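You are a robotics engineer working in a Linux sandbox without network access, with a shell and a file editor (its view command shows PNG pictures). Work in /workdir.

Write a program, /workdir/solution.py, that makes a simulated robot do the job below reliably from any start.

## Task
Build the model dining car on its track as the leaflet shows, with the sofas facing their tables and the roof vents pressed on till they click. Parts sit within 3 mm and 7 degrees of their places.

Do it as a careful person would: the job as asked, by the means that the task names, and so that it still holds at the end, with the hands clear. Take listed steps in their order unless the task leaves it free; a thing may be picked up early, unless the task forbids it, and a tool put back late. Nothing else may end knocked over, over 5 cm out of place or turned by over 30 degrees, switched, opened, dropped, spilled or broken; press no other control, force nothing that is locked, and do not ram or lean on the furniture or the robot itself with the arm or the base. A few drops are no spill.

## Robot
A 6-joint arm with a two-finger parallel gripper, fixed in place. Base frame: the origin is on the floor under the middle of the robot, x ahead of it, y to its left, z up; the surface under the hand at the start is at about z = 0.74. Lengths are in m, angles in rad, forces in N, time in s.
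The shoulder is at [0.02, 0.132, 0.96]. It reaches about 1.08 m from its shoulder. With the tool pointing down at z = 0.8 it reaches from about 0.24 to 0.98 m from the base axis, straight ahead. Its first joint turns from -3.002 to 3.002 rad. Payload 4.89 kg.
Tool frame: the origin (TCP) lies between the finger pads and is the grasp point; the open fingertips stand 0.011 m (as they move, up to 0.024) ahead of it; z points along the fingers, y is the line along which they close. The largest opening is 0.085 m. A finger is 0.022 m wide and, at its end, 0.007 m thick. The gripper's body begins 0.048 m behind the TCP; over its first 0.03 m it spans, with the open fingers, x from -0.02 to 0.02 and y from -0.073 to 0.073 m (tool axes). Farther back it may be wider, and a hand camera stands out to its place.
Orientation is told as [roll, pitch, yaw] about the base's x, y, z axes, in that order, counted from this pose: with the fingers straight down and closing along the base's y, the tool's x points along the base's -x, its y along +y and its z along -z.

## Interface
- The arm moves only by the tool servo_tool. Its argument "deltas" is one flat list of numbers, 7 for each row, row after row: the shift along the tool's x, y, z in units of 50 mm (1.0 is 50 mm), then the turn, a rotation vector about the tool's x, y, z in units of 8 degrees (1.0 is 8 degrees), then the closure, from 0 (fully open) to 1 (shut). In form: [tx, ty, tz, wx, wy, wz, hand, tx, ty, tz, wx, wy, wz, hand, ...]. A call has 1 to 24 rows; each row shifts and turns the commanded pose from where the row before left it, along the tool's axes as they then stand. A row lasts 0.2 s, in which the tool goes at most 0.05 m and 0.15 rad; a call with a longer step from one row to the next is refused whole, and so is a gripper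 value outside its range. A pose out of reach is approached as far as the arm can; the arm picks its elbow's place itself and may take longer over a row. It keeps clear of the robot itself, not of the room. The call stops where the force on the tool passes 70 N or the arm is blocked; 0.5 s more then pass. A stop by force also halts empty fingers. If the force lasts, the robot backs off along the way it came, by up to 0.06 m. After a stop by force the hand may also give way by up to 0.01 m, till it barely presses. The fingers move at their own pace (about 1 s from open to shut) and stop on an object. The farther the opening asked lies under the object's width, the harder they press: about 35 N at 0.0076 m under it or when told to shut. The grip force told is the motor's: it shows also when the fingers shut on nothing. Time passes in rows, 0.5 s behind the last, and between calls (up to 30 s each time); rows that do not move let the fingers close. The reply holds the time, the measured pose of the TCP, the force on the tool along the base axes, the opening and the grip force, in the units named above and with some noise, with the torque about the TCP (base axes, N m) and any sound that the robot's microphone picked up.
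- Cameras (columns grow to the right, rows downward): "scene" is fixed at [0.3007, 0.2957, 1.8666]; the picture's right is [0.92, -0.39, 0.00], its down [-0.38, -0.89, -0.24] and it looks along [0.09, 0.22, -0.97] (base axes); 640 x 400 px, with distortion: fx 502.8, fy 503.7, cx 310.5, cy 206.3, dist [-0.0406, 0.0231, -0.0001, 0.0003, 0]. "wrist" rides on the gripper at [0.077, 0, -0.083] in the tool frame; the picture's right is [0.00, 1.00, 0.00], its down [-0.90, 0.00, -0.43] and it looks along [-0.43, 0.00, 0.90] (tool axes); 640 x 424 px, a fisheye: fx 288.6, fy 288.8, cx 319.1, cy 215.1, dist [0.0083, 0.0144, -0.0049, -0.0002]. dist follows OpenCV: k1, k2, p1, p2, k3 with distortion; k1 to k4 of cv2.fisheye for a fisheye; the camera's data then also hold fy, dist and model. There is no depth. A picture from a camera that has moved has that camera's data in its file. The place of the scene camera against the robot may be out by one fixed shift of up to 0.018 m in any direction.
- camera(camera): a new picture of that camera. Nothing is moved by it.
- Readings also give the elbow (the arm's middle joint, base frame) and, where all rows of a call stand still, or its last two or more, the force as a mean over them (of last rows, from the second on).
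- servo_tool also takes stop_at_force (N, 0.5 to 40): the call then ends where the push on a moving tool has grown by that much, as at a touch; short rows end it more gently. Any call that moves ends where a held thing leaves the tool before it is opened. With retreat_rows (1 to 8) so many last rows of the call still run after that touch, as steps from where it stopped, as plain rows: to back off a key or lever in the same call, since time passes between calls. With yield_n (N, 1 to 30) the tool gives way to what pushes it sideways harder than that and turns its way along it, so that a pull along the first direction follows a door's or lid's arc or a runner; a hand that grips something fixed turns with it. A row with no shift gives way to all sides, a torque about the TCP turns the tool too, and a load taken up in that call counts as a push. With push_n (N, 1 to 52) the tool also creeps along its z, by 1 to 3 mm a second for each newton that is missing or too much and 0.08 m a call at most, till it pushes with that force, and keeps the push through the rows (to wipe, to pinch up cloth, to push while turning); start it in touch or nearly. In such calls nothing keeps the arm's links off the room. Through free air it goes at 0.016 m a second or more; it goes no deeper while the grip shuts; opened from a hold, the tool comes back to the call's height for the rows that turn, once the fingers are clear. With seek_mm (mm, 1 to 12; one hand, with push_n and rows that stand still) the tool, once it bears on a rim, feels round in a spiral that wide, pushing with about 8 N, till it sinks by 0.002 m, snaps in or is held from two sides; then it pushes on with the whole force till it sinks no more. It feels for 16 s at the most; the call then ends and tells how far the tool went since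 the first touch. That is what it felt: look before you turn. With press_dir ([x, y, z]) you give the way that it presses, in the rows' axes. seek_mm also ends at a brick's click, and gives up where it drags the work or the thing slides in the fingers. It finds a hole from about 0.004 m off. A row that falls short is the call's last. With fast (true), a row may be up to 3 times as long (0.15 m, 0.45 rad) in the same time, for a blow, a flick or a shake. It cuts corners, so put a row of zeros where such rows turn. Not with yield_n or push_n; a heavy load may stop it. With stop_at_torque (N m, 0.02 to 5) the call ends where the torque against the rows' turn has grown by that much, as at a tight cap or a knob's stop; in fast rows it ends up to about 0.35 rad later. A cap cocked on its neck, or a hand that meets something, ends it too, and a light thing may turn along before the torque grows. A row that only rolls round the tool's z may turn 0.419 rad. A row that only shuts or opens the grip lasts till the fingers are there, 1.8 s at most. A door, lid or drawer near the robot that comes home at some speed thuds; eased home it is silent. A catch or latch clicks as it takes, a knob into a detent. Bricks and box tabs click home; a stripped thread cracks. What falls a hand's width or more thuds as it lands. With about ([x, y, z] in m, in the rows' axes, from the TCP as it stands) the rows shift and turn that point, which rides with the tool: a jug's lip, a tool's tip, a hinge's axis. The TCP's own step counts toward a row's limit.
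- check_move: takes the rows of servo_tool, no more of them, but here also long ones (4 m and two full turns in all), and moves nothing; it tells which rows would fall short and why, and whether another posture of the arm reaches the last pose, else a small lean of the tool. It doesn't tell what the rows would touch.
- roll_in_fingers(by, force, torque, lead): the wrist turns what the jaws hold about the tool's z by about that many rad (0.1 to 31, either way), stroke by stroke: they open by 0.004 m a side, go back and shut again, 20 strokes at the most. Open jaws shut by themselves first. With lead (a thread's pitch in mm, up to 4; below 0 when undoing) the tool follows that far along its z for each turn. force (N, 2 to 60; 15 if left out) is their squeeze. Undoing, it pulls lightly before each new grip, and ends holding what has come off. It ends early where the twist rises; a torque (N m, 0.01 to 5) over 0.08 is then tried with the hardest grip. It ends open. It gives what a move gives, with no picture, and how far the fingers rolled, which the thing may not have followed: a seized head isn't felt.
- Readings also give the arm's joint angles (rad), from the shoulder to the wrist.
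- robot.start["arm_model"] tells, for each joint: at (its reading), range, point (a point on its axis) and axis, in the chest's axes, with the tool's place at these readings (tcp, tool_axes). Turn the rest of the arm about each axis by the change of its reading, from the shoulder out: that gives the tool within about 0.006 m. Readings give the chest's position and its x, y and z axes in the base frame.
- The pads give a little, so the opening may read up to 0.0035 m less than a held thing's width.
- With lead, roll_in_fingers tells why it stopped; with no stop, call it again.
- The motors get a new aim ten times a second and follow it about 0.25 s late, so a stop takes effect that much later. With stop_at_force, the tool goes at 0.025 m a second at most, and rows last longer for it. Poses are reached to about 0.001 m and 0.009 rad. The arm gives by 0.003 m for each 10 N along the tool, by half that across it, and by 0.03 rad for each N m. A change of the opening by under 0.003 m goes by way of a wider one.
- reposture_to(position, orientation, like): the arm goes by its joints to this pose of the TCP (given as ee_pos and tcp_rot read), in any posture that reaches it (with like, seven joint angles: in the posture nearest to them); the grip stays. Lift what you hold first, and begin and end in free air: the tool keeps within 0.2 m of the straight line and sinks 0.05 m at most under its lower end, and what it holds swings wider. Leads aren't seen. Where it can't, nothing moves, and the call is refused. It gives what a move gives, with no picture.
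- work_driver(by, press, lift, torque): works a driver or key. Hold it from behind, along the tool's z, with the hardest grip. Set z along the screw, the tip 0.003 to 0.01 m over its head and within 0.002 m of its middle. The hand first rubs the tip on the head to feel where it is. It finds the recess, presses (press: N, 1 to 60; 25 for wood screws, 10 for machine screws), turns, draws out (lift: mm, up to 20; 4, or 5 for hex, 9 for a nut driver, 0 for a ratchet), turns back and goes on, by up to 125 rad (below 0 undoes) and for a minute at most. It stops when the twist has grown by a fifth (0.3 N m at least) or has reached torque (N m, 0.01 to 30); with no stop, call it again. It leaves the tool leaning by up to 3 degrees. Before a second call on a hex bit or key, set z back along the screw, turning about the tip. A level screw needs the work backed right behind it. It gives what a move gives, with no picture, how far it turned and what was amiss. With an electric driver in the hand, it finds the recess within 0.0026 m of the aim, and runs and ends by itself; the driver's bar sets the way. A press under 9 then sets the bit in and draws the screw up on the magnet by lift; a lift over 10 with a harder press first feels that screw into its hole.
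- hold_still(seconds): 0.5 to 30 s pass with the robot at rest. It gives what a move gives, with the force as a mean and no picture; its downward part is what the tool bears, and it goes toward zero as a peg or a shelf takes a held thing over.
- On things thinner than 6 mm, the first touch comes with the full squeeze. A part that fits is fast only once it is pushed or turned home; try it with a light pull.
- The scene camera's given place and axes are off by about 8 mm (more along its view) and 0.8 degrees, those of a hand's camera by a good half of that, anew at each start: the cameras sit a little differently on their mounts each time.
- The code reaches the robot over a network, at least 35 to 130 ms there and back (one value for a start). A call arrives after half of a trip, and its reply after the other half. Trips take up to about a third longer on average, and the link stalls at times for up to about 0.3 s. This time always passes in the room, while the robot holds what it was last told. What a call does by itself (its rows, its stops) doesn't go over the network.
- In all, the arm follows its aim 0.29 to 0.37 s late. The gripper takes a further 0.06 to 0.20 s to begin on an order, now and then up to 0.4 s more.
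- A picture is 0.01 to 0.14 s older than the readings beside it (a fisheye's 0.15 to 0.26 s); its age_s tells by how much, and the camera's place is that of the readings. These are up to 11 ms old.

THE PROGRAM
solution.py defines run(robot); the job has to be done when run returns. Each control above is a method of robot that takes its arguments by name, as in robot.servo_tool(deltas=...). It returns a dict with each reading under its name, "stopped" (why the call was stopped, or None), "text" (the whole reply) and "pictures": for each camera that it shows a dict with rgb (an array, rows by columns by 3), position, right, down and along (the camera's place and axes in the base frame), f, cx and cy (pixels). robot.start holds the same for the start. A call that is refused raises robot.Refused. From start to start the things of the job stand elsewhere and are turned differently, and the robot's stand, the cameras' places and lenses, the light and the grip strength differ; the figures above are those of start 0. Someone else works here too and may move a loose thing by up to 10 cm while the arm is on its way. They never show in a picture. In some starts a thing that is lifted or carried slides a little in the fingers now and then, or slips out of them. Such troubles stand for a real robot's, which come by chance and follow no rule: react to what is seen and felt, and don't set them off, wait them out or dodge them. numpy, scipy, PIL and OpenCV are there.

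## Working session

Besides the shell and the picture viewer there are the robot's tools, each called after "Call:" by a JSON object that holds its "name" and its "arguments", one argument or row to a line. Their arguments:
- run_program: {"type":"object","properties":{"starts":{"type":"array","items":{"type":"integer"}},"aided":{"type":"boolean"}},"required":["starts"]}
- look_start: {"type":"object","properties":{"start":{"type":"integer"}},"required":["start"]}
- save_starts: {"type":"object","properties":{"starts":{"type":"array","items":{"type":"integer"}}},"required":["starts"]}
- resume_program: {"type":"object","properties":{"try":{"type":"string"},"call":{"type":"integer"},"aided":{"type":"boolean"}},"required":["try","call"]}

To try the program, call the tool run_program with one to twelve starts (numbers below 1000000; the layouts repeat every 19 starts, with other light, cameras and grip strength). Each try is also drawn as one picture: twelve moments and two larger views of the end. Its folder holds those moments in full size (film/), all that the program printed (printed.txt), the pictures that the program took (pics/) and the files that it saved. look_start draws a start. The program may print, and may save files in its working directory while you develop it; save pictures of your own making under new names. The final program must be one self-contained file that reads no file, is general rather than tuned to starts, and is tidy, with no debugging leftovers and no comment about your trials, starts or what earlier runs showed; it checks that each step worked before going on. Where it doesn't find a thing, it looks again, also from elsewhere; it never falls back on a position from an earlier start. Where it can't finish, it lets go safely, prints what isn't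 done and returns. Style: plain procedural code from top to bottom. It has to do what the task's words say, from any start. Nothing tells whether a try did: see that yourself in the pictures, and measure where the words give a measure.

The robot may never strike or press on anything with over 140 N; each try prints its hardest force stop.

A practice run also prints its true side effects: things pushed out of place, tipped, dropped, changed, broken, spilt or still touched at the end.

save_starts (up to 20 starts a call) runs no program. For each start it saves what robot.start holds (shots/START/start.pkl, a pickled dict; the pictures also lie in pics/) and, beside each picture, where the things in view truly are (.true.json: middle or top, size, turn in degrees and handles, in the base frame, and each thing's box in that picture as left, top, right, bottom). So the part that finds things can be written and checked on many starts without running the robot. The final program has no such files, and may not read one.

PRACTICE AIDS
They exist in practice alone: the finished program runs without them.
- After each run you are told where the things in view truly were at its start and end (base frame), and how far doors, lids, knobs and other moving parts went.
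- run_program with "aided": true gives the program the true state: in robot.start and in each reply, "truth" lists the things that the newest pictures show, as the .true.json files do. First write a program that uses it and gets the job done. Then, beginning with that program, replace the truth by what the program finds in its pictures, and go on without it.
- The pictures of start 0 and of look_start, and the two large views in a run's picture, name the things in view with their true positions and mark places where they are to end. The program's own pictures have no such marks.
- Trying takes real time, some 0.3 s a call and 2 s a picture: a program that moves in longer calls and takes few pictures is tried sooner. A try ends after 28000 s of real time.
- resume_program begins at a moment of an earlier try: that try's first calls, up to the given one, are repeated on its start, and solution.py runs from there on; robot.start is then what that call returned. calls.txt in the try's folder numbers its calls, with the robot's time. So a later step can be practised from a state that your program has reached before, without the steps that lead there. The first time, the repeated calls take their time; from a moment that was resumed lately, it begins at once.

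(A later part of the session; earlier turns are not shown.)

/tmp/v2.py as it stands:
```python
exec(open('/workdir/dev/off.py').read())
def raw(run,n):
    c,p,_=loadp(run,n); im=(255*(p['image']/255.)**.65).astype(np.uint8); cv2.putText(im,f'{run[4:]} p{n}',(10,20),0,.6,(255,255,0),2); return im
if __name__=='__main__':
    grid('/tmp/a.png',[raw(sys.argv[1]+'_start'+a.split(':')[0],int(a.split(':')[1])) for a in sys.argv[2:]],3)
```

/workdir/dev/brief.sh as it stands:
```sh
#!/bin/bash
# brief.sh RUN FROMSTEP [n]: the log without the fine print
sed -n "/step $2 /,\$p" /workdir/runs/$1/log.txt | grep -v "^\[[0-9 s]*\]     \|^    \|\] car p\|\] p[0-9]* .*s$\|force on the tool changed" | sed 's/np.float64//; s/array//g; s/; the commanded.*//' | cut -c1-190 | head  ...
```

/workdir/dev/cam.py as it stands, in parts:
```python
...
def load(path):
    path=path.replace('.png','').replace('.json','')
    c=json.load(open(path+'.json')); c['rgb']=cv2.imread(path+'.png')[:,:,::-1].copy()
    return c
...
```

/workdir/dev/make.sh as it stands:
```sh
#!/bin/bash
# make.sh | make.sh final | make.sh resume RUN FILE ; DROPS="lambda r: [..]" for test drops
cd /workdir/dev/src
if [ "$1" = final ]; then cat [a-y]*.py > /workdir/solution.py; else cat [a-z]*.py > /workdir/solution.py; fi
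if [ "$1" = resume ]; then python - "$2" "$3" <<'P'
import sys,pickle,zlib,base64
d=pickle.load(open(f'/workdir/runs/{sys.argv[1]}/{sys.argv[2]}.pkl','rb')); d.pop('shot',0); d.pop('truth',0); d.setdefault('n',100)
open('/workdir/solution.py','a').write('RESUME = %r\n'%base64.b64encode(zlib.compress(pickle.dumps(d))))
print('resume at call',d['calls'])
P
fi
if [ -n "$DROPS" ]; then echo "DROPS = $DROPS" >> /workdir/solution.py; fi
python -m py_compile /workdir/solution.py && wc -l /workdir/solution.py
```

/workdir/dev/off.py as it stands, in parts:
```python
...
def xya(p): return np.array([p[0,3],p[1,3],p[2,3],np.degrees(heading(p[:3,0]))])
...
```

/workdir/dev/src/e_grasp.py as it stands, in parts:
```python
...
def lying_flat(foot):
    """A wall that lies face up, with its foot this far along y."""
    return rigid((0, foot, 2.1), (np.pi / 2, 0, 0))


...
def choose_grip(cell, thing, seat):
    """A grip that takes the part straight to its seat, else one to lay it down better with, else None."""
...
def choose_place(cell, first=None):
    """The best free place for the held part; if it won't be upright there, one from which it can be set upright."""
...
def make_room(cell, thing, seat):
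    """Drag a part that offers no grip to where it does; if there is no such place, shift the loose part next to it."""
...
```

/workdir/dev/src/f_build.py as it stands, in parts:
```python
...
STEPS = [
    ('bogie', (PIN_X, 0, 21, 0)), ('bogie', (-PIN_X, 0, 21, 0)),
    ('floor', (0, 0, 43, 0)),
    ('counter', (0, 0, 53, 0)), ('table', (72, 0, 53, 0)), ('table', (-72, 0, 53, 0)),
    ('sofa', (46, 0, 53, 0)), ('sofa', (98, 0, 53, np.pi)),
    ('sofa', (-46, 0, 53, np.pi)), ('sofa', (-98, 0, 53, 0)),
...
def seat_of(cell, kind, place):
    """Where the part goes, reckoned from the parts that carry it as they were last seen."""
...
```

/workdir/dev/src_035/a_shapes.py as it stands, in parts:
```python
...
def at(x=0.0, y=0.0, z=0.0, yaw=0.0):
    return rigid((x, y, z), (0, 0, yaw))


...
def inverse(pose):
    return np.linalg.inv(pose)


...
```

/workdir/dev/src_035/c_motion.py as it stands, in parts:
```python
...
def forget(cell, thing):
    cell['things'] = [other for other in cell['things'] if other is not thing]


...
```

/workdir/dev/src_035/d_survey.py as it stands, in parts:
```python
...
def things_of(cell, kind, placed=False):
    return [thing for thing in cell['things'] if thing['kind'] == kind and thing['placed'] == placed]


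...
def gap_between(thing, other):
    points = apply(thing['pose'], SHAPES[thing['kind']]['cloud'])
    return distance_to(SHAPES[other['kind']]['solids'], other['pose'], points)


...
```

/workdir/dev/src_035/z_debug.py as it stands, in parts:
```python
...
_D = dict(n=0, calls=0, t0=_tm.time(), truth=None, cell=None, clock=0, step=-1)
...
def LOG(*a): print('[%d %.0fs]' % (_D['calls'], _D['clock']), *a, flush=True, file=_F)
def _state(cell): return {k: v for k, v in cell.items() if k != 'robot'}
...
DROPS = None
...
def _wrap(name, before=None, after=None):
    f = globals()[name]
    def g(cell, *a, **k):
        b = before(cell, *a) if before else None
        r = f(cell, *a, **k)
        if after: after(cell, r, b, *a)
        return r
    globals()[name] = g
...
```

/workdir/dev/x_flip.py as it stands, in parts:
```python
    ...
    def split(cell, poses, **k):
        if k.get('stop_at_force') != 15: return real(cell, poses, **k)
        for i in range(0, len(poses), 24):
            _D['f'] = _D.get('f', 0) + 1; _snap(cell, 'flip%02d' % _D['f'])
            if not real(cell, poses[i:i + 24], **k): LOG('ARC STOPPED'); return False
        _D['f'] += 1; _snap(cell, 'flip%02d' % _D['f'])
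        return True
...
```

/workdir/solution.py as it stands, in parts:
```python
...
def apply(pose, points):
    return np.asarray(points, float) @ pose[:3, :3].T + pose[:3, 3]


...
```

```bash
cd /workdir; cat > dev/t_lane.py <<'E'
# ideal-motion simulation of the planner for a part lying flat in the lane between track and roof
exec(open('/workdir/dev/off.py').read())
def show(g): return None if g is None else ('SHIFT' if g['rest'] is not None else 'fit', g['width'], g['tool'][:3,3].round().tolist())
log=[]
def tr(c,p): return xya(inverse(c['track']['pose'])@p).round()[[0,1,3]].tolist()
def pick_up(c,t,g): t['pose']=g['pose']; t.update(grip=g); t['in hand']=inverse(g['tool']); c['held']=t; c['aim']=c['tool']=g['pose']@g['tool']
def set_down(c):
    t=c['held']; t['pose']=choose_place(c); c['held']=None; log.append(('lay',t['kind'],tr(c,t['pose'])))
def nop(*a,**k): return True
set_opening=travel=move_to=follow=nop
_dc=drag_clear
def drag_clear(c,t):
    try: _dc(c,t)
    finally:
        p=c['lost'].pop(t['kind']); log.append(('drag',t['kind'],(c['track']['pose'][:3,:3].T@(p-t['pose'])[:3,3]).round()[:2].tolist())); t['pose']=p; c['things'].append(t)
rng=np.random.default_rng(int(sys.argv[1]))
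files={int(f.split('start')[1].split('/')[0])%19:f for f in sorted(glob.glob('/workdir/runs/0[23]*/s13.pkl'))}
for lay,f in sorted(files.items())[int(sys.argv[2])::2]:
    c=pickle.load(open(f,'rb'))['cell']; c['lost']={}; c['failed poses']=[]
    if 'table edges' not in c or not things_of(c,'roof'): continue
    for w in things_of(c,'wall'): forget(c,w)
    for k in range(3000):
        t=dict(kind='wall',pose=c['track']['pose']@at(rng.uniform(-60,40),rng.uniform(69,90),0,rng.uniform(-.1,.1)+np.pi*rng.integers(2))@lying_flat(24.8),placed=False)
        if min(gap_between(t,o) for o in c['things'])>0: break
    else: print(lay,'no lane'); continue
    c['things'].append(t); seat=seat_of(c,*STEPS[13]); log.clear(); t0=time.time(); head=(lay,'roof',tr(c,things_of(c,'roof')[0]['pose']),'wall',tr(c,t['pose']))
    for k in range(7):
        if g:=choose_grip(c,t,seat): break
        try: make_room(c,t,seat)
        except Mishap as e: log.append(str(e))
    r=things_of(c,'roof')[0]; forget(c,t)
    print(*head,log,show(g),'| roof',show(choose_grip(c,r,seat_of(c,*STEPS[14]))),'%.0fs'%(time.time()-t0),flush=True)
E
export OMP_NUM_THREADS=1; (python dev/t_lane.py 1 0 > /tmp/l0.txt 2>&1 &  python dev/t_lane.py 1 1 > /tmp/l1.txt 2>&1; wait); cat /tmp/l0.txt /tmp/l1.txt
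```

```text
0 no lane
2 no lane
4 no lane
6 no lane
8 roof [34.0, 130.0, -180.0] wall [4.0, 100.0, -1.0] [('drag', 'wall', [120.0, -0.0])] ('SHIFT', 49.6, [84.0, 20.0, 25.0]) | roof ('fit', 58, [0.0, 0.0, 21.0]) 5s
10 no lane
12 no lane
14 no lane
17 no lane
1 roof [51.0, 138.0, 175.0] wall [11.0, 56.0, 177.0] [('lay', 'roof', [60.0, -140.0, 180.0]), ('drag', 'wall', [-0.0, 40.0])] ('SHIFT', 49.6, [0.0, 20.0, 25.0]) | roof ('fit', 58, [0.0, 0.0, 21.0]) 7s
3 no lane
5 no lane
7 roof [97.0, 134.0, 173.0] wall [-25.0, 49.0, 180.0] [('lay', 'roof', [260.0, 60.0, -90.0]), ('drag', 'wall', [13.0, 48.0])] ('SHIFT', 49.6, [0.0, 20.0, 25.0]) | roof ('fit', 58, [0.0, 0.0, 21.0]) 7s
9 no lane
11 roof [89.0, 133.0, 174.0] wall [-53.0, 55.0, 177.0] [('lay', 'roof', [260.0, 40.0, 120.0]), ('drag', 'wall', [42.0, 42.0])] ('SHIFT', 49.6, [0.0, 20.0, 25.0]) | roof ('fit', 58, [0.0, 0.0, 21.0]) 7s
13 no lane
15 roof [66.0, 140.0, 180.0] wall [-51.0, 105.0, 1.0] [] ('SHIFT', 20, [-58.0, 23.0, 10.0]) | roof ('fit', 58, [0.0, 0.0, 21.0]) 0s
18 roof [62.0, 182.0, 179.0] wall [33.0, 106.0, 1.0] [] ('SHIFT', 20, [0.0, 23.0, 10.0]) | roof ('fit', 58, [0.0, 0.0, 21.0]) 0s
```

```bash
cd /workdir; cat >> dev/src/z_debug.py <<'E'
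_wrap('make_room', lambda c, t, s: LOG('MAKE ROOM', t['kind'], apply(inverse(c['track']['pose']), t['pose'][:3, 3])) or _pk.dump(dict(cell=_state(c), thing=t), open('m%02d.pkl' % _D['tries'], 'wb')))
E
export DROPS='lambda r: [12, 13, int(r.choice([0,1,2,2,3,4,5,6,7,8,9,10,11,14,14,15,16]))]'; dev/make.sh; python -c "
import solution as s, numpy as np
print(s.DROPS(np.random.default_rng(1)))"; rm -f log.txt
```

```text
1972 /workdir/solution.py
[12, 13, 7]
```

Call:
{"name": "run_program", "arguments": {
  "starts": [96,97,98,99,100,101,102,103,104,105,106,85],
  "aided": true
}}

```text
start 96: the program ran to its end; ended at 1420 s after 683 calls; force stops 0; side effects: none; picture: runs/036_start96/film.png
truly, at the start (base frame, m): bogie middle [0.503, 0.558, 0.755], turned 48.0 degrees; bogie middle [0.481, -0.216, 0.755], turned 72.0 degrees; carriage floor middle [0.466, 0.073, 0.781], turned -85.0 degrees; model sofa middle [0.508, 0.472, 0.754], turned -134.0 degrees; model sofa middle [0.578, 0.459, 0.754], turned 107.0 degrees; model sofa middle [0.69, -0.256, 0.754], turned 168.0 degrees; model sofa middle [0.551, -0.281, 0.754], turned -44.0 degrees; model table middle [0.523, 0.281, 0.75], turned -135.0 degrees; model table middle [0.453, 0.358, 0.75], turned 13.0 degrees; model counter middle [0.548, 0.407, 0.759], turned 175.0 degrees; carriage end middle [0.613, -0.408, 0.765], turned -69.0 degrees; carriage end middle [0.584, -0.2, 0.765], turned -60.0 degrees; window wall middle [0.727, 0.423, 0.771], turned -95.0 degrees; window wall middle [0.777, 0.418, 0.771], turned -95.0 degrees; carriage roof middle [0.754, 0.05, 0.748], turned -95.0 degrees; roof vent middle [0.613, -0.264, 0.747], turned -11.0 degrees
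truly, at the end (base frame, m): carriage floor middle [0.616, 0.1, 0.824], turned -90.0 degrees; carriage end middle [0.616, 0.24, 0.818], turned 89.0 degrees; carriage end middle [0.617, -0.039, 0.818], turned -91.0 degrees; window wall middle [0.593, 0.1, 0.818], turned -90.0 degrees; carriage roof middle [0.616, 0.1, 0.85], turned -90.0 degrees; roof vent middle [0.616, -0.037, 0.866], turned 110.0 degrees; roof vent middle [0.616, 0.238, 0.866], turned 175.0 degrees; track plinth middle [0.615, 0.1, 0.756], turned -90.0 degrees; slotted rack middle [0.752, 0.421, 0.75], turned -95.0 degrees; leaflet middle [0.937, 0.006, 0.873], turned -95.0 degrees
The floor: it slipped out of the fingers.
The floor: it could not be taken.
The wall: it slipped out of the fingers.
The wall: it slipped out of the fingers.
The wall: it did not come to bear on the ends.
The dining car is built.

start 97: the program ran to its end; ended at 1432 s after 693 calls; force stops 0; side effects: none; picture: runs/036_start97/film.png
truly, at the start (base frame, m): bogie middle [0.165, 0.49, 0.755], turned -39.0 degrees; bogie middle [0.614, 0.292, 0.755], turned 72.0 degrees; carriage floor middle [0.324, 0.359, 0.781], turned -45.0 degrees; model sofa middle [0.269, 0.597, 0.754], turned -166.0 degrees; model sofa middle [0.124, 0.817, 0.754], turned -69.0 degrees; model sofa middle [0.672, -0.03, 0.754], turned -12.0 degrees; model sofa middle [0.602, 0.145, 0.754], turned 23.0 degrees; model table middle [0.484, 0.705, 0.75], turned -96.0 degrees; model table middle [0.074, 0.574, 0.75], turned -9.0 degrees; model counter middle [0.181, 0.566, 0.759], turned -176.0 degrees; carriage end middle [0.672, 0.225, 0.765], turned 52.0 degrees; carriage end middle [0.49, 0.163, 0.765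], turned 73.0 degrees; window wall middle [0.277, 0.721, 0.771], turned -43.0 degrees; window wall middle [0.311, 0.758, 0.771], turned -43.0 degrees; carriage roof middle [0.525, 0.527, 0.748], turned -33.0 degrees; roof vent middle [0.643, 0.377, 0.747], turned 78.0 degrees
truly, at the end (base frame, m): carriage floor middle [0.435, 0.435, 0.824], turned -45.0 degrees; carriage end middle [0.534, 0.336, 0.818], turned -44.0 degrees; carriage end middle [0.336, 0.532, 0.818], turned 135.0 degrees; window wall middle [0.419, 0.417, 0.818], turned -45.0 degrees; carriage roof middle [0.436, 0.435, 0.85], turned -45.0 degrees; roof vent middle [0.338, 0.531, 0.866], turned 64.0 degrees; roof vent middle [0.533, 0.338, 0.866], turned -166.0 degrees; track plinth middle [0.435, 0.435, 0.756], turned -45.0 degrees; leaflet middle [0.759, 0.574, 0.873], turned -50.0 degrees
The end: it slipped out of the fingers.
The wall: it slipped out of the fingers.
The wall: it slipped out of the fingers.
The dining car is built.

start 98: the program ran to its end; ended at 1960 s after 866 calls; force stops 0; side effects: none; picture: runs/036_start98/film.png
truly, at the start (base frame, m): bogie middle [0.602, 0.471, 0.755], turned 18.0 degrees; bogie middle [0.523, -0.096, 0.755], turned -34.0 degrees; carriage floor middle [0.555, 0.14, 0.781], turned -96.0 degrees; model sofa middle [0.493, 0.484, 0.754], turned -31.0 degrees; model sofa middle [0.657, 0.629, 0.754], turned -92.0 degrees; model sofa middle [0.537, -0.304, 0.754], turned 85.0 degrees; model sofa middle [0.495, -0.229, 0.754], turned -104.0 degrees; model table middle [0.704, 0.412, 0.75], turned -143.0 degrees; model table middle [0.505, 0.615, 0.75], turned 87.0 degrees; model counter middle [0.575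, 0.623, 0.759], turned -84.0 degrees; carriage end middle [0.554, -0.199, 0.765], turned -16.0 degrees; carriage end middle [0.712, -0.142, 0.765], turned 7.0 degrees; window wall middle [0.788, 0.433, 0.771], turned -90.0 degrees; window wall middle [0.838, 0.433, 0.771], turned -90.0 degrees; carriage roof middle [0.759, 0.091, 0.748], turned -89.0 degrees; roof vent middle [0.667, -0.242, 0.747], turned 128.0 degrees
truly, at the end (base frame, m): carriage floor middle [0.666, 0.151, 0.824], turned -90.0 degrees; carriage end middle [0.666, 0.291, 0.818], turned 90.0 degrees; carriage end middle [0.666, 0.012, 0.818], turned -90.0 degrees; window wall middle [0.642, 0.152, 0.818], turned -90.0 degrees; carriage roof middle [0.666, 0.152, 0.85], turned -90.0 degrees; roof vent middle [0.666, 0.289, 0.866], turned 66.0 degrees; roof vent middle [0.666, 0.014, 0.866], turned 40.0 degrees; track plinth middle [0.665, 0.15, 0.756], turned -90.0 degrees; slotted rack middle [0.813, 0.433, 0.75], turned -90.0 degrees; leaflet middle [0.937, 0.056, 0.873], turned -92.0 degrees
The sofa: it could not be taken.
The end: it slipped out of the fingers.
The wall: it slipped out of the fingers.
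The wall: it could not be taken.
The wall: it slipped out of the fingers.
The dining car is built.

start 99: the program ran to its end; ended at 1361 s after 633 calls; force stops 0; side effects: none; picture: runs/036_start99/film.png
truly, at the start (base frame, m): bogie middle [0.144, 0.542, 0.755], turned -69.0 degrees; bogie middle [0.592, 0.321, 0.755], turned 78.0 degrees; carriage floor middle [0.299, 0.504, 0.781], turned -44.0 degrees; model sofa middle [0.245, 0.713, 0.754], turned 80.0 degrees; model sofa middle [0.071, 0.779, 0.754], turned -179.0 degrees; model sofa middle [0.864, 0.358, 0.754], turned 123.0 degrees; model sofa middle [0.775, 0.151, 0.754], turned 14.0 degrees; model table middle [0.104, 0.703, 0.75], turned -83.0 degrees; model table middle [0.253, 0.436, 0.75], turned 49.0 degrees; model counter middle [0.187, 0.679, 0.759], turned -160.0 degrees; carriage end middle [0.755, 0.374, 0.765], turned 91.0 degrees; carriage end middle [0.624, 0.166, 0.765], turned 79.0 degrees; window wall middle [0.289, 0.803, 0.771], turned -42.0 degrees; window wall middle [0.322, 0.84, 0.771], turned -42.0 degrees; carriage roof middle [0.57, 0.552, 0.748], turned -31.0 degrees; roof vent middle [0.441, 0.25, 0.747], turned -61.0 degrees
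truly, at the end (base frame, m): carriage floor middle [0.435, 0.506, 0.824], turned -45.0 degrees; carriage end middle [0.336, 0.605, 0.818], turned 135.0 degrees; window wall middle [0.419, 0.49, 0.818], turned -45.0 degrees; carriage roof middle [0.434, 0.506, 0.85], turned -45.0 degrees; roof vent middle [0.532, 0.409, 0.866], turned 99.0 degrees; roof vent middle [0.338, 0.603, 0.866], turned 19.0 degrees; track plinth middle [0.435, 0.506, 0.756], turned -45.0 degrees; slotted rack middle [0.306, 0.822, 0.75], turned -41.0 degrees; leaflet middle [0.668, 0.754, 0.873], turned -42.0 degrees
The wall: it slipped out of the fingers.
The wall: it slipped out of the fingers.
The wall: it could not be taken.
The vent: it slipped out of the fingers.
The vent: it could not be taken.
The dining car is built.

start 100: the program ran to its end; ended at 1746 s after 775 calls; force stops 0; side effects: none; picture: runs/036_start100/film.png
truly, at the start (base frame, m): bogie middle [0.203, 0.705, 0.755], turned 166.0 degrees; bogie middle [0.664, 0.283, 0.755], turned 64.0 degrees; carriage floor middle [0.311, 0.449, 0.781], turned 148.0 degrees; model sofa middle [0.065, 0.73, 0.754], turned 52.0 degrees; model sofa middle [0.008, 0.707, 0.754], turned -94.0 degrees; model sofa middle [0.589, 0.359, 0.754], turned -92.0 degrees; model sofa middle [0.772, 0.19, 0.754], turned -174.0 degrees; model table middle [0.398, 0.87, 0.75], turned -32.0 degrees; model table middle [0.121, 0.749, 0.75], turned 53.0 degrees; model counter middle [0.168, 0.646, 0.759], turned 52.0 degrees; carriage end middle [0.695, 0.385, 0.765], turned -76.0 degrees; carriage end middle [0.527, 0.209, 0.765], turned 84.0 degrees; window wall middle [0.234, 0.834, 0.771], turned -49.0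 degrees; window wall middle [0.272, 0.867, 0.771], turned -49.0 degrees; carriage roof middle [0.518, 0.585, 0.748], turned -44.0 degrees; roof vent middle [0.589, 0.621, 0.747], turned -35.0 degrees
truly, at the end (base frame, m): carriage floor middle [0.4, 0.541, 0.824], turned 135.0 degrees; carriage end middle [0.5, 0.443, 0.818], turned -45.0 degrees; carriage end middle [0.3, 0.638, 0.818], turned 136.0 degrees; window wall middle [0.384, 0.524, 0.818], turned -44.0 degrees; carriage roof middle [0.399, 0.541, 0.85], turned -44.0 degrees; roof vent middle [0.302, 0.637, 0.866], turned -109.0 degrees; roof vent middle [0.498, 0.444, 0.866], turned -11.0 degrees; track plinth middle [0.4, 0.541, 0.756], turned -45.0 degrees; slotted rack middle [0.253, 0.851, 0.75], turned -49.0 degrees; leaflet middle [0.655, 0.769, 0.873], turned -42.0 degrees
The bogie: it could not be taken.
The wall: it slipped out of the fingers.
The wall: it slipped out of the fingers.
The roof: it slipped out of the fingers.
The dining car is built.

start 101: the program ran to its end; ended at 2160 s after 1000 calls; force stops 0; side effects: none; picture: runs/036_start101/film.png
truly, at the start (base frame, m): bogie middle [0.139, 0.509, 0.755], turned -67.0 degrees; bogie middle [0.397, 0.172, 0.755], turned 51.0 degrees; carriage floor middle [0.289, 0.36, 0.781], turned -44.0 degrees; model sofa middle [0.236, 0.615, 0.754], turned -96.0 degrees; model sofa middle [0.171, 0.627, 0.754], turned -43.0 degrees; model sofa middle [0.508, 0.138, 0.754], turned -85.0 degrees; model sofa middle [0.682, 0.208, 0.754], turned -141.0 degrees; model table middle [0.171, 0.37, 0.75], turned -155.0 degrees; model table middle [-0.029, 0.576, 0.75], turned 128.0 degrees; model counter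 middle [0.143, 0.694, 0.759], turned -16.0 degrees; carriage end middle [0.598, 0.266, 0.765], turned -68.0 degrees; carriage end middle [0.622, 0.095, 0.765], turned 165.0 degrees; window wall middle [0.216, 0.757, 0.771], turned -44.0 degrees; window wall middle [0.251, 0.793, 0.771], turned -44.0 degrees; carriage roof middle [0.477, 0.504, 0.748], turned -38.0 degrees; roof vent middle [0.522, 0.225, 0.747], turned 61.0 degrees
truly, at the end (base frame, m): carriage floor middle [0.364, 0.436, 0.824], turned -45.0 degrees; carriage end middle [0.265, 0.534, 0.818], turned 136.0 degrees; window wall middle [0.348, 0.42, 0.818], turned 135.0 degrees; carriage roof middle [0.364, 0.437, 0.85], turned -45.0 degrees; roof vent middle [0.461, 0.339, 0.866], turned 165.0 degrees; roof vent middle [0.266, 0.533, 0.866], turned -143.0 degrees; track plinth middle [0.364, 0.435, 0.756], turned -45.0 degrees; slotted rack middle [0.234, 0.775, 0.75], turned -45.0 degrees; leaflet middle [0.656, 0.631, 0.873], turned -40.0 degrees
The wall: it slipped out of the fingers.
The wall: it slipped out of the fingers.
The wall: it does not seem to sit right.
The roof: it slipped out of the fingers.
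The vent: it slipped out of the fingers.
The dining car is built.

start 102: the program ran to its end; ended at 1548 s after 744 calls; force stops 0; side effects: none; picture: runs/036_start102/film.png
truly, at the start (base frame, m): bogie middle [0.154, 0.586, 0.755], turned -92.0 degrees; bogie middle [0.511, 0.247, 0.755], turned 162.0 degrees; carriage floor middle [0.35, 0.421, 0.781], turned -45.0 degrees; model sofa middle [0.246, 0.668, 0.754], turned -71.0 degrees; model sofa middle [0.029, 0.713, 0.754], turned -76.0 degrees; model sofa middle [0.382, 0.302, 0.754], turned 35.0 degrees; model sofa middle [0.63, 0.134, 0.754], turned -124.0 degrees; model table middle [0.399, 0.876, 0.75], turned -84.0 degrees; model table middle [0.305, 0.948, 0.75], turned -21.0 degrees; model counter middle [0.399, 0.664, 0.759], turned 161.0 degrees; carriage end middle [0.593, 0.333, 0.765], turned -93.0 degrees; carriage end middle [0.83, 0.435, 0.765], turned 95.0 degrees; window wall middle [0.251, 0.797, 0.771], turned -45.0 degrees; window wall middle [0.286, 0.832, 0.771], turned -45.0 degrees; carriage roof middle [0.596, 0.53, 0.748], turned 129.0 degrees; roof vent middle [0.698, 0.279, 0.747], turned 37.0 degrees
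truly, at the end (base frame, m): carriage floor middle [0.436, 0.506, 0.824], turned -45.0 degrees; carriage end middle [0.535, 0.407, 0.818], turned -45.0 degrees; carriage end middle [0.338, 0.605, 0.818], turned 136.0 degrees; window wall middle [0.42, 0.489, 0.818], turned -45.0 degrees; carriage roof middle [0.436, 0.506, 0.85], turned 135.0 degrees; roof vent middle [0.533, 0.408, 0.866], turned 141.0 degrees; roof vent middle [0.339, 0.603, 0.866], turned 78.0 degrees; track plinth middle [0.435, 0.506, 0.756], turned -45.0 degrees; slotted rack middle [0.268, 0.814, 0.75], turned -45.0 degrees; leaflet middle [0.72, 0.708, 0.873], turned -38.0 degrees
The wall: it slipped out of the fingers.
The wall: it slipped out of the fingers.
The vent: it slipped out of the fingers.
The vent: it slipped out of the fingers.
The vent: it could not be taken.
The dining car is built.

start 103: the program ran to its end; ended at 34 s after 15 calls; force stops 0; side effects: none; picture: runs/036_start103/film.png
truly, at the start (base frame, m): bogie middle [0.334, 0.638, 0.755], turned 154.0 degrees; bogie middle [0.664, 0.175, 0.755], turned 60.0 degrees; carriage floor middle [0.442, 0.37, 0.781], turned -48.0 degrees; model sofa middle [0.153, 0.8, 0.754], turned 116.0 degrees; model sofa middle [0.288, 0.763, 0.754], turned -143.0 degrees; model sofa middle [0.916, 0.35, 0.754], turned -16.0 degrees; model sofa middle [0.753, 0.33, 0.754], turned 64.0 degrees; model table middle [0.204, 0.623, 0.75], turned 168.0 degrees; model table middle [0.165, 0.584, 0.75], turned 53.0 degrees; model counter middle [0.281, 0.483, 0.759], turned -122.0 degrees; carriage end middle [0.79, 0.205, 0.765], turned -106.0 degrees; carriage end middle [0.837, 0.385, 0.765], turned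 169.0 degrees; window wall middle [0.363, 0.802, 0.771], turned -42.0 degrees; window wall middle [0.396, 0.839, 0.771], turned -42.0 degrees; carriage roof middle [0.656, 0.535, 0.748], turned -46.0 degrees; roof vent middle [0.718, 0.125, 0.747], turned 105.0 degrees
truly, at the end (base frame, m): bogie middle [0.334, 0.638, 0.755], turned 154.0 degrees; bogie middle [0.664, 0.175, 0.755], turned 60.0 degrees; carriage floor middle [0.442, 0.37, 0.781], turned -48.0 degrees; model sofa middle [0.153, 0.8, 0.754], turned 116.0 degrees; model sofa middle [0.288, 0.763, 0.754], turned -143.0 degrees; model sofa middle [0.916, 0.35, 0.754], turned -16.0 degrees; model sofa middle [0.753, 0.33, 0.754], turned 64.0 degrees; model table middle [0.204, 0.623, 0.75], turned 168.0 degrees; model table middle [0.165, 0.584, 0.75], turned 53.0 degrees; model counter middle [0.281, 0.483, 0.759], turned -122.0 degrees; carriage end middle [0.79, 0.205, 0.765], turned -106.0 degrees; carriage end middle [0.837, 0.385, 0.765], turned 169.0 degrees; window wall middle [0.363, 0.802, 0.771], turned -42.0 degrees; window wall middle [0.396, 0.839, 0.771], turned -42.0 degrees; carriage roof middle [0.656, 0.535, 0.748], turned -46.0 degrees; roof vent middle [0.718, 0.125, 0.747], turned 105.0 degrees
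Not finished: the track was not found. Not in place: bogie, bogie, floor, counter, table, table, sofa, sofa, sofa, sofa, end, end, wall, wall, roof, vent, vent

start 104: the program ran to its end; ended at 1655 s after 808 calls; force stops 0; side effects: none; picture: runs/036_start104/film.png
truly, at the start (base frame, m): bogie middle [0.131, 0.547, 0.755], turned -155.0 degrees; bogie middle [0.628, 0.101, 0.755], turned 68.0 degrees; carriage floor middle [0.326, 0.291, 0.781], turned -43.0 degrees; model sofa middle [0.172, 0.485, 0.754], turned 77.0 degrees; model sofa middle [0.094, 0.747, 0.754], turned 50.0 degrees; model sofa middle [0.747, 0.28, 0.754], turned -4.0 degrees; model sofa middle [0.369, 0.363, 0.754], turned -88.0 degrees; model table middle [0.022, 0.63, 0.75], turned -80.0 degrees; model table middle [0.299, 0.446, 0.75], turned 102.0 degrees; model counter middle [0.356, 0.839, 0.759], turned 58.0 degrees; carriage end middle [0.841, 0.404, 0.765], turned -138.0 degrees; carriage end middle [0.717, 0.218, 0.765], turned -167.0 degrees; window wall middle [0.265, 0.727, 0.771], turned -43.0 degrees; window wall middle [0.299, 0.764, 0.771], turned -43.0 degrees; carriage roof middle [0.558, 0.466, 0.748], turned -43.0 degrees; roof vent middle [0.502, 0.113, 0.747], turned 104.0 degrees
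truly, at the end (base frame, m): carriage floor middle [0.434, 0.435, 0.824], turned -44.0 degrees; carriage end middle [0.335, 0.533, 0.818], turned 135.0 degrees; carriage end middle [0.534, 0.338, 0.818], turned -45.0 degrees; window wall middle [0.418, 0.418, 0.818], turned -44.0 degrees; carriage roof middle [0.434, 0.435, 0.85], turned -44.0 degrees; roof vent middle [0.533, 0.339, 0.866], turned -117.0 degrees; roof vent middle [0.336, 0.532, 0.866], turned 158.0 degrees; track plinth middle [0.435, 0.435, 0.756], turned -45.0 degrees; slotted rack middle [0.282, 0.746, 0.75], turned -43.0 degrees; leaflet middle [0.581, 0.696, 0.873], turned -43.0 degrees
The bogie: it slipped out of the fingers.
The counter: it slipped out of the fingers.
The wall: it slipped out of the fingers.
The wall: it slipped out of the fingers.
The wall: it slipped out of the fingers.
The vent: it slipped out of the fingers.
The dining car is built.

start 105: the program ran to its end; ended at 1148 s after 531 calls; force stops 0; side effects: none; picture: runs/036_start105/film.png
truly, at the start (base frame, m): bogie middle [0.152, 0.445, 0.755], turned -53.0 degrees; bogie middle [0.539, 0.109, 0.755], turned -107.0 degrees; carriage floor middle [0.346, 0.302, 0.781], turned -50.0 degrees; model sofa middle [0.12, 0.644, 0.754], turned 82.0 degrees; model sofa middle [0.057, 0.492, 0.754], turned 4.0 degrees; model sofa middle [0.668, 0.01, 0.754], turned 133.0 degrees; model sofa middle [0.735, 0.238, 0.754], turned -65.0 degrees; model table middle [0.16, 0.585, 0.75], turned 77.0 degrees; model table middle [0.298, 0.238, 0.75], turned 51.0 degrees; model counter middle [0.061, 0.576, 0.759], turned 130.0 degrees; carriage end middle [0.655, 0.078, 0.765], turned 168.0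 degrees; carriage end middle [0.678, 0.304, 0.765], turned 78.0 degrees; window wall middle [0.212, 0.722, 0.771], turned -41.0 degrees; window wall middle [0.245, 0.759, 0.771], turned -41.0 degrees; carriage roof middle [0.441, 0.513, 0.748], turned -46.0 degrees; roof vent middle [0.573, 0.375, 0.747], turned -151.0 degrees
truly, at the end (base frame, m): bogie middle [0.32, 0.479, 0.776], turned -45.0 degrees; bogie middle [0.478, 0.32, 0.776], turned -45.0 degrees; carriage floor middle [0.399, 0.399, 0.824], turned -45.0 degrees; model sofa middle [0.329, 0.469, 0.807], turned 135.0 degrees; model sofa middle [0.366, 0.432, 0.807], turned -45.0 degrees; model sofa middle [0.468, 0.33, 0.807], turned -45.0 degrees; model sofa middle [0.432, 0.367, 0.807], turned 135.0 degrees; model table middle [0.45, 0.349, 0.803], turned 135.0 degrees; model table middle [0.347, 0.451, 0.803], turned -45.0 degrees; model counter middle [0.398, 0.399, 0.812], turned 136.0 degrees; carriage end middle [0.497, 0.301, 0.818], turned -45.0 degrees; carriage end middle [0.299, 0.497, 0.818], turned 135.0 degrees; window wall middle [0.414, 0.416, 0.818], turned 135.0 degrees; window wall middle [0.45, 0.475, 0.742], turned -45.0 degrees; carriage roof middle [0.173, 0.428, 0.748], turned -44.0 degrees; roof vent middle [0.573, 0.375, 0.747], turned -151.0 degrees
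The sofa: it slipped out of the fingers.
The wall: it slipped out of the fingers.
The wall: it slipped out of the fingers.
The wall: the arm did not get to where it had to go.
The wall: the arm did not get to where it had to go.
The wall: the arm did not get to where it had to go.
The wall: the arm did not get to where it had to go.
The wall: the arm did not get to where it had to go.
The wall: the arm did not get to where it had to go.
The wall: the arm did not get to where it had to go.
The wall: the arm did not get to where it had to go.
The wall: the arm did not get to where it had to go.
The wall: the arm did not get to where it had to go.
The wall: the arm did not get to where it had to go.
Not finished: the wall could not be put in its place. Not in place: wall, roof, vent, vent

start 106: the program ran to its end; ended at 1448 s after 693 calls; force stops 0; side effects: none; picture: runs/036_start106/film.png
truly, at the start (base frame, m): bogie middle [-0.013, 0.617, 0.755], turned 167.0 degrees; bogie middle [0.429, 0.19, 0.755], turned -57.0 degrees; carriage floor middle [0.252, 0.407, 0.781], turned -48.0 degrees; model sofa middle [0.106, 0.671, 0.754], turned 94.0 degrees; model sofa middle [0.186, 0.628, 0.754], turned 116.0 degrees; model sofa middle [0.706, 0.232, 0.754], turned -93.0 degrees; model sofa middle [0.621, 0.079, 0.754], turned 73.0 degrees; model table middle [0.385, 0.792, 0.75], turned 159.0 degrees; model table middle [0.115, 0.578, 0.75], turned 49.0 degrees; model counter middle [0.145, 0.405, 0.759], turned -101.0 degrees; carriage end middle [0.631, 0.259, 0.765], turned 62.0 degrees; carriage end middle [0.522, 0.14, 0.765], turned -31.0 degrees; window wall middle [0.198, 0.734, 0.771], turned -48.0 degrees; window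 wall middle [0.235, 0.767, 0.771], turned -48.0 degrees; carriage roof middle [0.517, 0.463, 0.748], turned -51.0 degrees; roof vent middle [0.472, 0.089, 0.747], turned -162.0 degrees
truly, at the end (base frame, m): carriage floor middle [0.365, 0.435, 0.824], turned -45.0 degrees; carriage end middle [0.266, 0.533, 0.818], turned 136.0 degrees; window wall middle [0.348, 0.419, 0.818], turned -44.0 degrees; carriage roof middle [0.365, 0.434, 0.85], turned -45.0 degrees; roof vent middle [0.463, 0.338, 0.866], turned -25.0 degrees; roof vent middle [0.267, 0.531, 0.866], turned -10.0 degrees; track plinth middle [0.364, 0.435, 0.756], turned -45.0 degrees; slotted rack middle [0.217, 0.75, 0.75], turned -48.0 degrees; leaflet middle [0.631, 0.617, 0.873], turned -41.0 degrees
The bogie: it could not be taken.
The sofa: it slipped out of the fingers.
The wall: it slipped out of the fingers.
The wall: it slipped out of the fingers.
The roof: it slipped out of the fingers.
The dining car is built.

start 85: the program ran to its end; ended at 1326 s after 610 calls; force stops 0; side effects: none; picture: runs/036_start85/film.png
truly, at the start (base frame, m): bogie middle [0.131, 0.547, 0.755], turned -155.0 degrees; bogie middle [0.628, 0.101, 0.755], turned 68.0 degrees; carriage floor middle [0.326, 0.291, 0.781], turned -43.0 degrees; model sofa middle [0.172, 0.485, 0.754], turned 77.0 degrees; model sofa middle [0.094, 0.747, 0.754], turned 50.0 degrees; model sofa middle [0.747, 0.28, 0.754], turned -4.0 degrees; model sofa middle [0.369, 0.363, 0.754], turned -88.0 degrees; model table middle [0.022, 0.63, 0.75], turned -80.0 degrees; model table middle [0.299, 0.446, 0.75], turned 102.0 degrees; model counter middle [0.356, 0.839, 0.759], turned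 58.0 degrees; carriage end middle [0.841, 0.404, 0.765], turned -138.0 degrees; carriage end middle [0.717, 0.218, 0.765], turned -167.0 degrees; window wall middle [0.265, 0.727, 0.771], turned -43.0 degrees; window wall middle [0.299, 0.764, 0.771], turned -43.0 degrees; carriage roof middle [0.558, 0.466, 0.748], turned -43.0 degrees; roof vent middle [0.502, 0.113, 0.747], turned 104.0 degrees
truly, at the end (base frame, m): carriage floor middle [0.435, 0.435, 0.824], turned -45.0 degrees; carriage end middle [0.534, 0.336, 0.818], turned -46.0 degrees; carriage end middle [0.337, 0.534, 0.818], turned 135.0 degrees; window wall middle [0.418, 0.419, 0.818], turned 135.0 degrees; carriage roof middle [0.435, 0.436, 0.85], turned -45.0 degrees; roof vent middle [0.338, 0.533, 0.866], turned 59.0 degrees; roof vent middle [0.532, 0.338, 0.866], turned 144.0 degrees; track plinth middle [0.435, 0.435, 0.756], turned -45.0 degrees; leaflet middle [0.581, 0.695, 0.873], turned -43.0 degrees
The sofa: it slipped out of the fingers.
The wall: it slipped out of the fingers.
The wall: it slipped out of the fingers.
The dining car is built.
```

```bash
cd /workdir; python /tmp/v2.py 036 103:1 103:2 103:3 103:4 103:5 103:6; dev/brief.sh 036_start105 13 50 | cut -c1-260
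```

```text
[428 907s] ===== step 13 wall (0, -23.55, 53, 0) real 910
[438 930s] found wall [244.45 759.   746.28 138.54] tilt 0 TRUE d [ 1.5  1.  -0.1] yaw -41.0 tilt 4
[438 930s] grip of 20 0.0s ('fit', [-221.0, 0.0], 4, 15, ([ 0.  ,  0.  , 55.19]), 'cost 1.5', 'stretch 675')
[445 943s] pick p094 gap 4.1 F [ 0.17  0.47 -0.13] [ 0.35  0.    0.42  0.   -0.    0.  ] TRUE d [ 0.9 -0.6 -0.1] yaw -41.0 tilt 1
[446 945s] TEST DROP wall [457.3  486.38 798.29 -44.56] track [-19.76 102.31  58.  ] 21 31
[448 950s] MISHAP wall it slipped out of the fingers (next t18) tool [456.6  459.62 854.6  -44.78] line ['insert', 'travel', 'partial', 'set_opening', 'g', 'g', 'follow', 'note_reading', 'no
[465 990s] LOCATE p097-100 35s [457.05 459.58 798.99 -44.78] -> (([433.21, 498.48, 756.78, 134.69]), 'tilt 106', (1.4909362950662697), 'TRUE d [ 0.7 -0.7  0. ] yaw -45.0 tilt 107')
[465 990s] found wall [433.21 498.48 756.78 134.69] tilt 106 TRUE d [ 0.7 -0.7  0. ] yaw -45.0 tilt 107
[465 990s] grip of 88 0.2s None
[465 990s] MAKE ROOM wall [-45.36  93.83  16.49]
[465 990s] way out [ 84.85 -84.86   0.  ]
[465 990s] grip of 88 0.5s None
[465 990s] grip of 73 0.0s None
[465 990s] way out [48.3  12.94  0.  ]
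[466 1004s]   at [452.6  472.62 974.1   -1.98] [-182.    9.] F [ 0.13 -0.02 -0.03] gap 0.0 True
[468 1010s]   at [ 433.    521.42  821.9  -150.09] [30. -0.] F [-0.1  0.   0.4] gap 0.0 True
[469 1013s]   at [ 433.9   521.92  794.2  -150.09] [30. -0.] F [ 0.19  0.13 -0.26] gap 0.0 True
[470 1016s]   at [ 434.    522.22  779.   -150.09] [30. -0.] F [ 0.1  0.3 -0.1] gap 0.0 False
[471 1020s]   at [ 481.1   534.22  778.8  -150.09] [30. -0.] F [-1.66 -0.46  5.64] gap 0.0 True
[472 1022s]   at [ 482.    533.42  821.4  -150.09] [30. -0.] F [-0.38  0.01 -0.03] gap 0.0 True
[472 1022s] DRAGGED roof [439.76 513.86 740.28 134.04] -> [488.06 526.8  740.28 134.04] 27s
[488 1059s] LOCATE p103-106 26s [488.06 526.8  740.28 134.04] -> (([486.9 , 526.11, 740.28, -45.97]), 'tilt 0', (1.8015096353376034), 'TRUE d [ 1.1 -1.1  0.3] yaw -46.0 tilt 0')
[490 1068s] found wall [433.52 498.86 756.78 134.95] tilt 106 TRUE d [39.3  1.  -1. ] yaw -40.0 tilt 100
[490 1068s] grip of 88 0.7s None
[490 1068s] MAKE ROOM wall [-45.4   94.32  16.49]
[490 1068s] way out [-15.    25.98   0.  ]
[490 1068s] grip of 88 0.5s None
[490 1068s] grip of 73 0.1s ('SHIFT', [-46.0, 0.0], 58, np.int64(69), ([-0.49,  0.  , 21.24]), 'cost 15.3', 'stretch 565')
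[497 1084s] pick p108 gap 58.0 F [-0.07 -0.01  0.31] [0.52 0.   0.97 0.   0.   0.  ] TRUE d [ 0.9 -0.8  0.3] yaw -46.0 tilt 0
[507 1107s] set down [172.65 428.36 740.28 -45.  ] tilt 0 track [-180. -140.    0.]
[520 1135s] MISHAP wall the arm did not get to where it had to go (next t21) tool [ 77.   356.22 991.9  158.17] line ['g', 'find_part', 'g', 'locate', 'look_from', 'travel']
[521 1136s] MISHAP wall the arm did not get to where it had to go (next t22) tool [ 77.   356.32 991.9  158.11] line ['inspect_car', 'look_from', 'travel']
[522 1137s] MISHAP wall the arm did not get to where it had to go (next t23) tool [ 77.   356.32 992.   158.11] line ['inspect_car', 'look_from', 'travel']
[523 1139s] MISHAP wall the arm did not get to where it had to go (next t24) tool [ 77.   356.32 992.   158.11] line ['inspect_car', 'look_from', 'travel']
[524 1140s] MISHAP wall the arm did not get to where it had to go (next t25) tool [ 77.   356.32 992.   158.11] line ['inspect_car', 'look_from', 'travel']
[525 1141s] MISHAP wall the arm did not get to where it had to go (next t26) tool [ 77.   356.32 991.9  158.11] line ['inspect_car', 'look_from', 'travel']
[526 1142s] MISHAP wall the arm did not get to where it had to go (next t27) tool [ 77.   356.32 992.   158.11] line ['inspect_car', 'look_from', 'travel']
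[527 1143s] MISHAP wall the arm did not get to where it had to go (next t28) tool [ 77.   356.32 992.   158.11] line ['inspect_car', 'look_from', 'travel']
[528 1145s] MISHAP wall the arm did not get to where it had to go (next t29) tool [ 77.   356.32 992.   158.11] line ['inspect_car', 'look_from', 'travel']
[529 1146s] MISHAP wall the arm did not get to where it had to go (next t30) tool [ 77.   356.32 992.   158.11] line ['inspect_car', 'look_from', 'travel']
[530 1147s] MISHAP wall the arm did not get to where it had to go (next t31) tool [ 77.   356.32 992.   158.11] line ['inspect_car', 'look_from', 'travel']
[531 1148s] fix [ 3.07 -3.53 -5.85 -4.57 -1.83  2.19] [-0.2   0.62  0.  ] [ 76.9   -0.03 -83.22] table 740.28 real 1154
```

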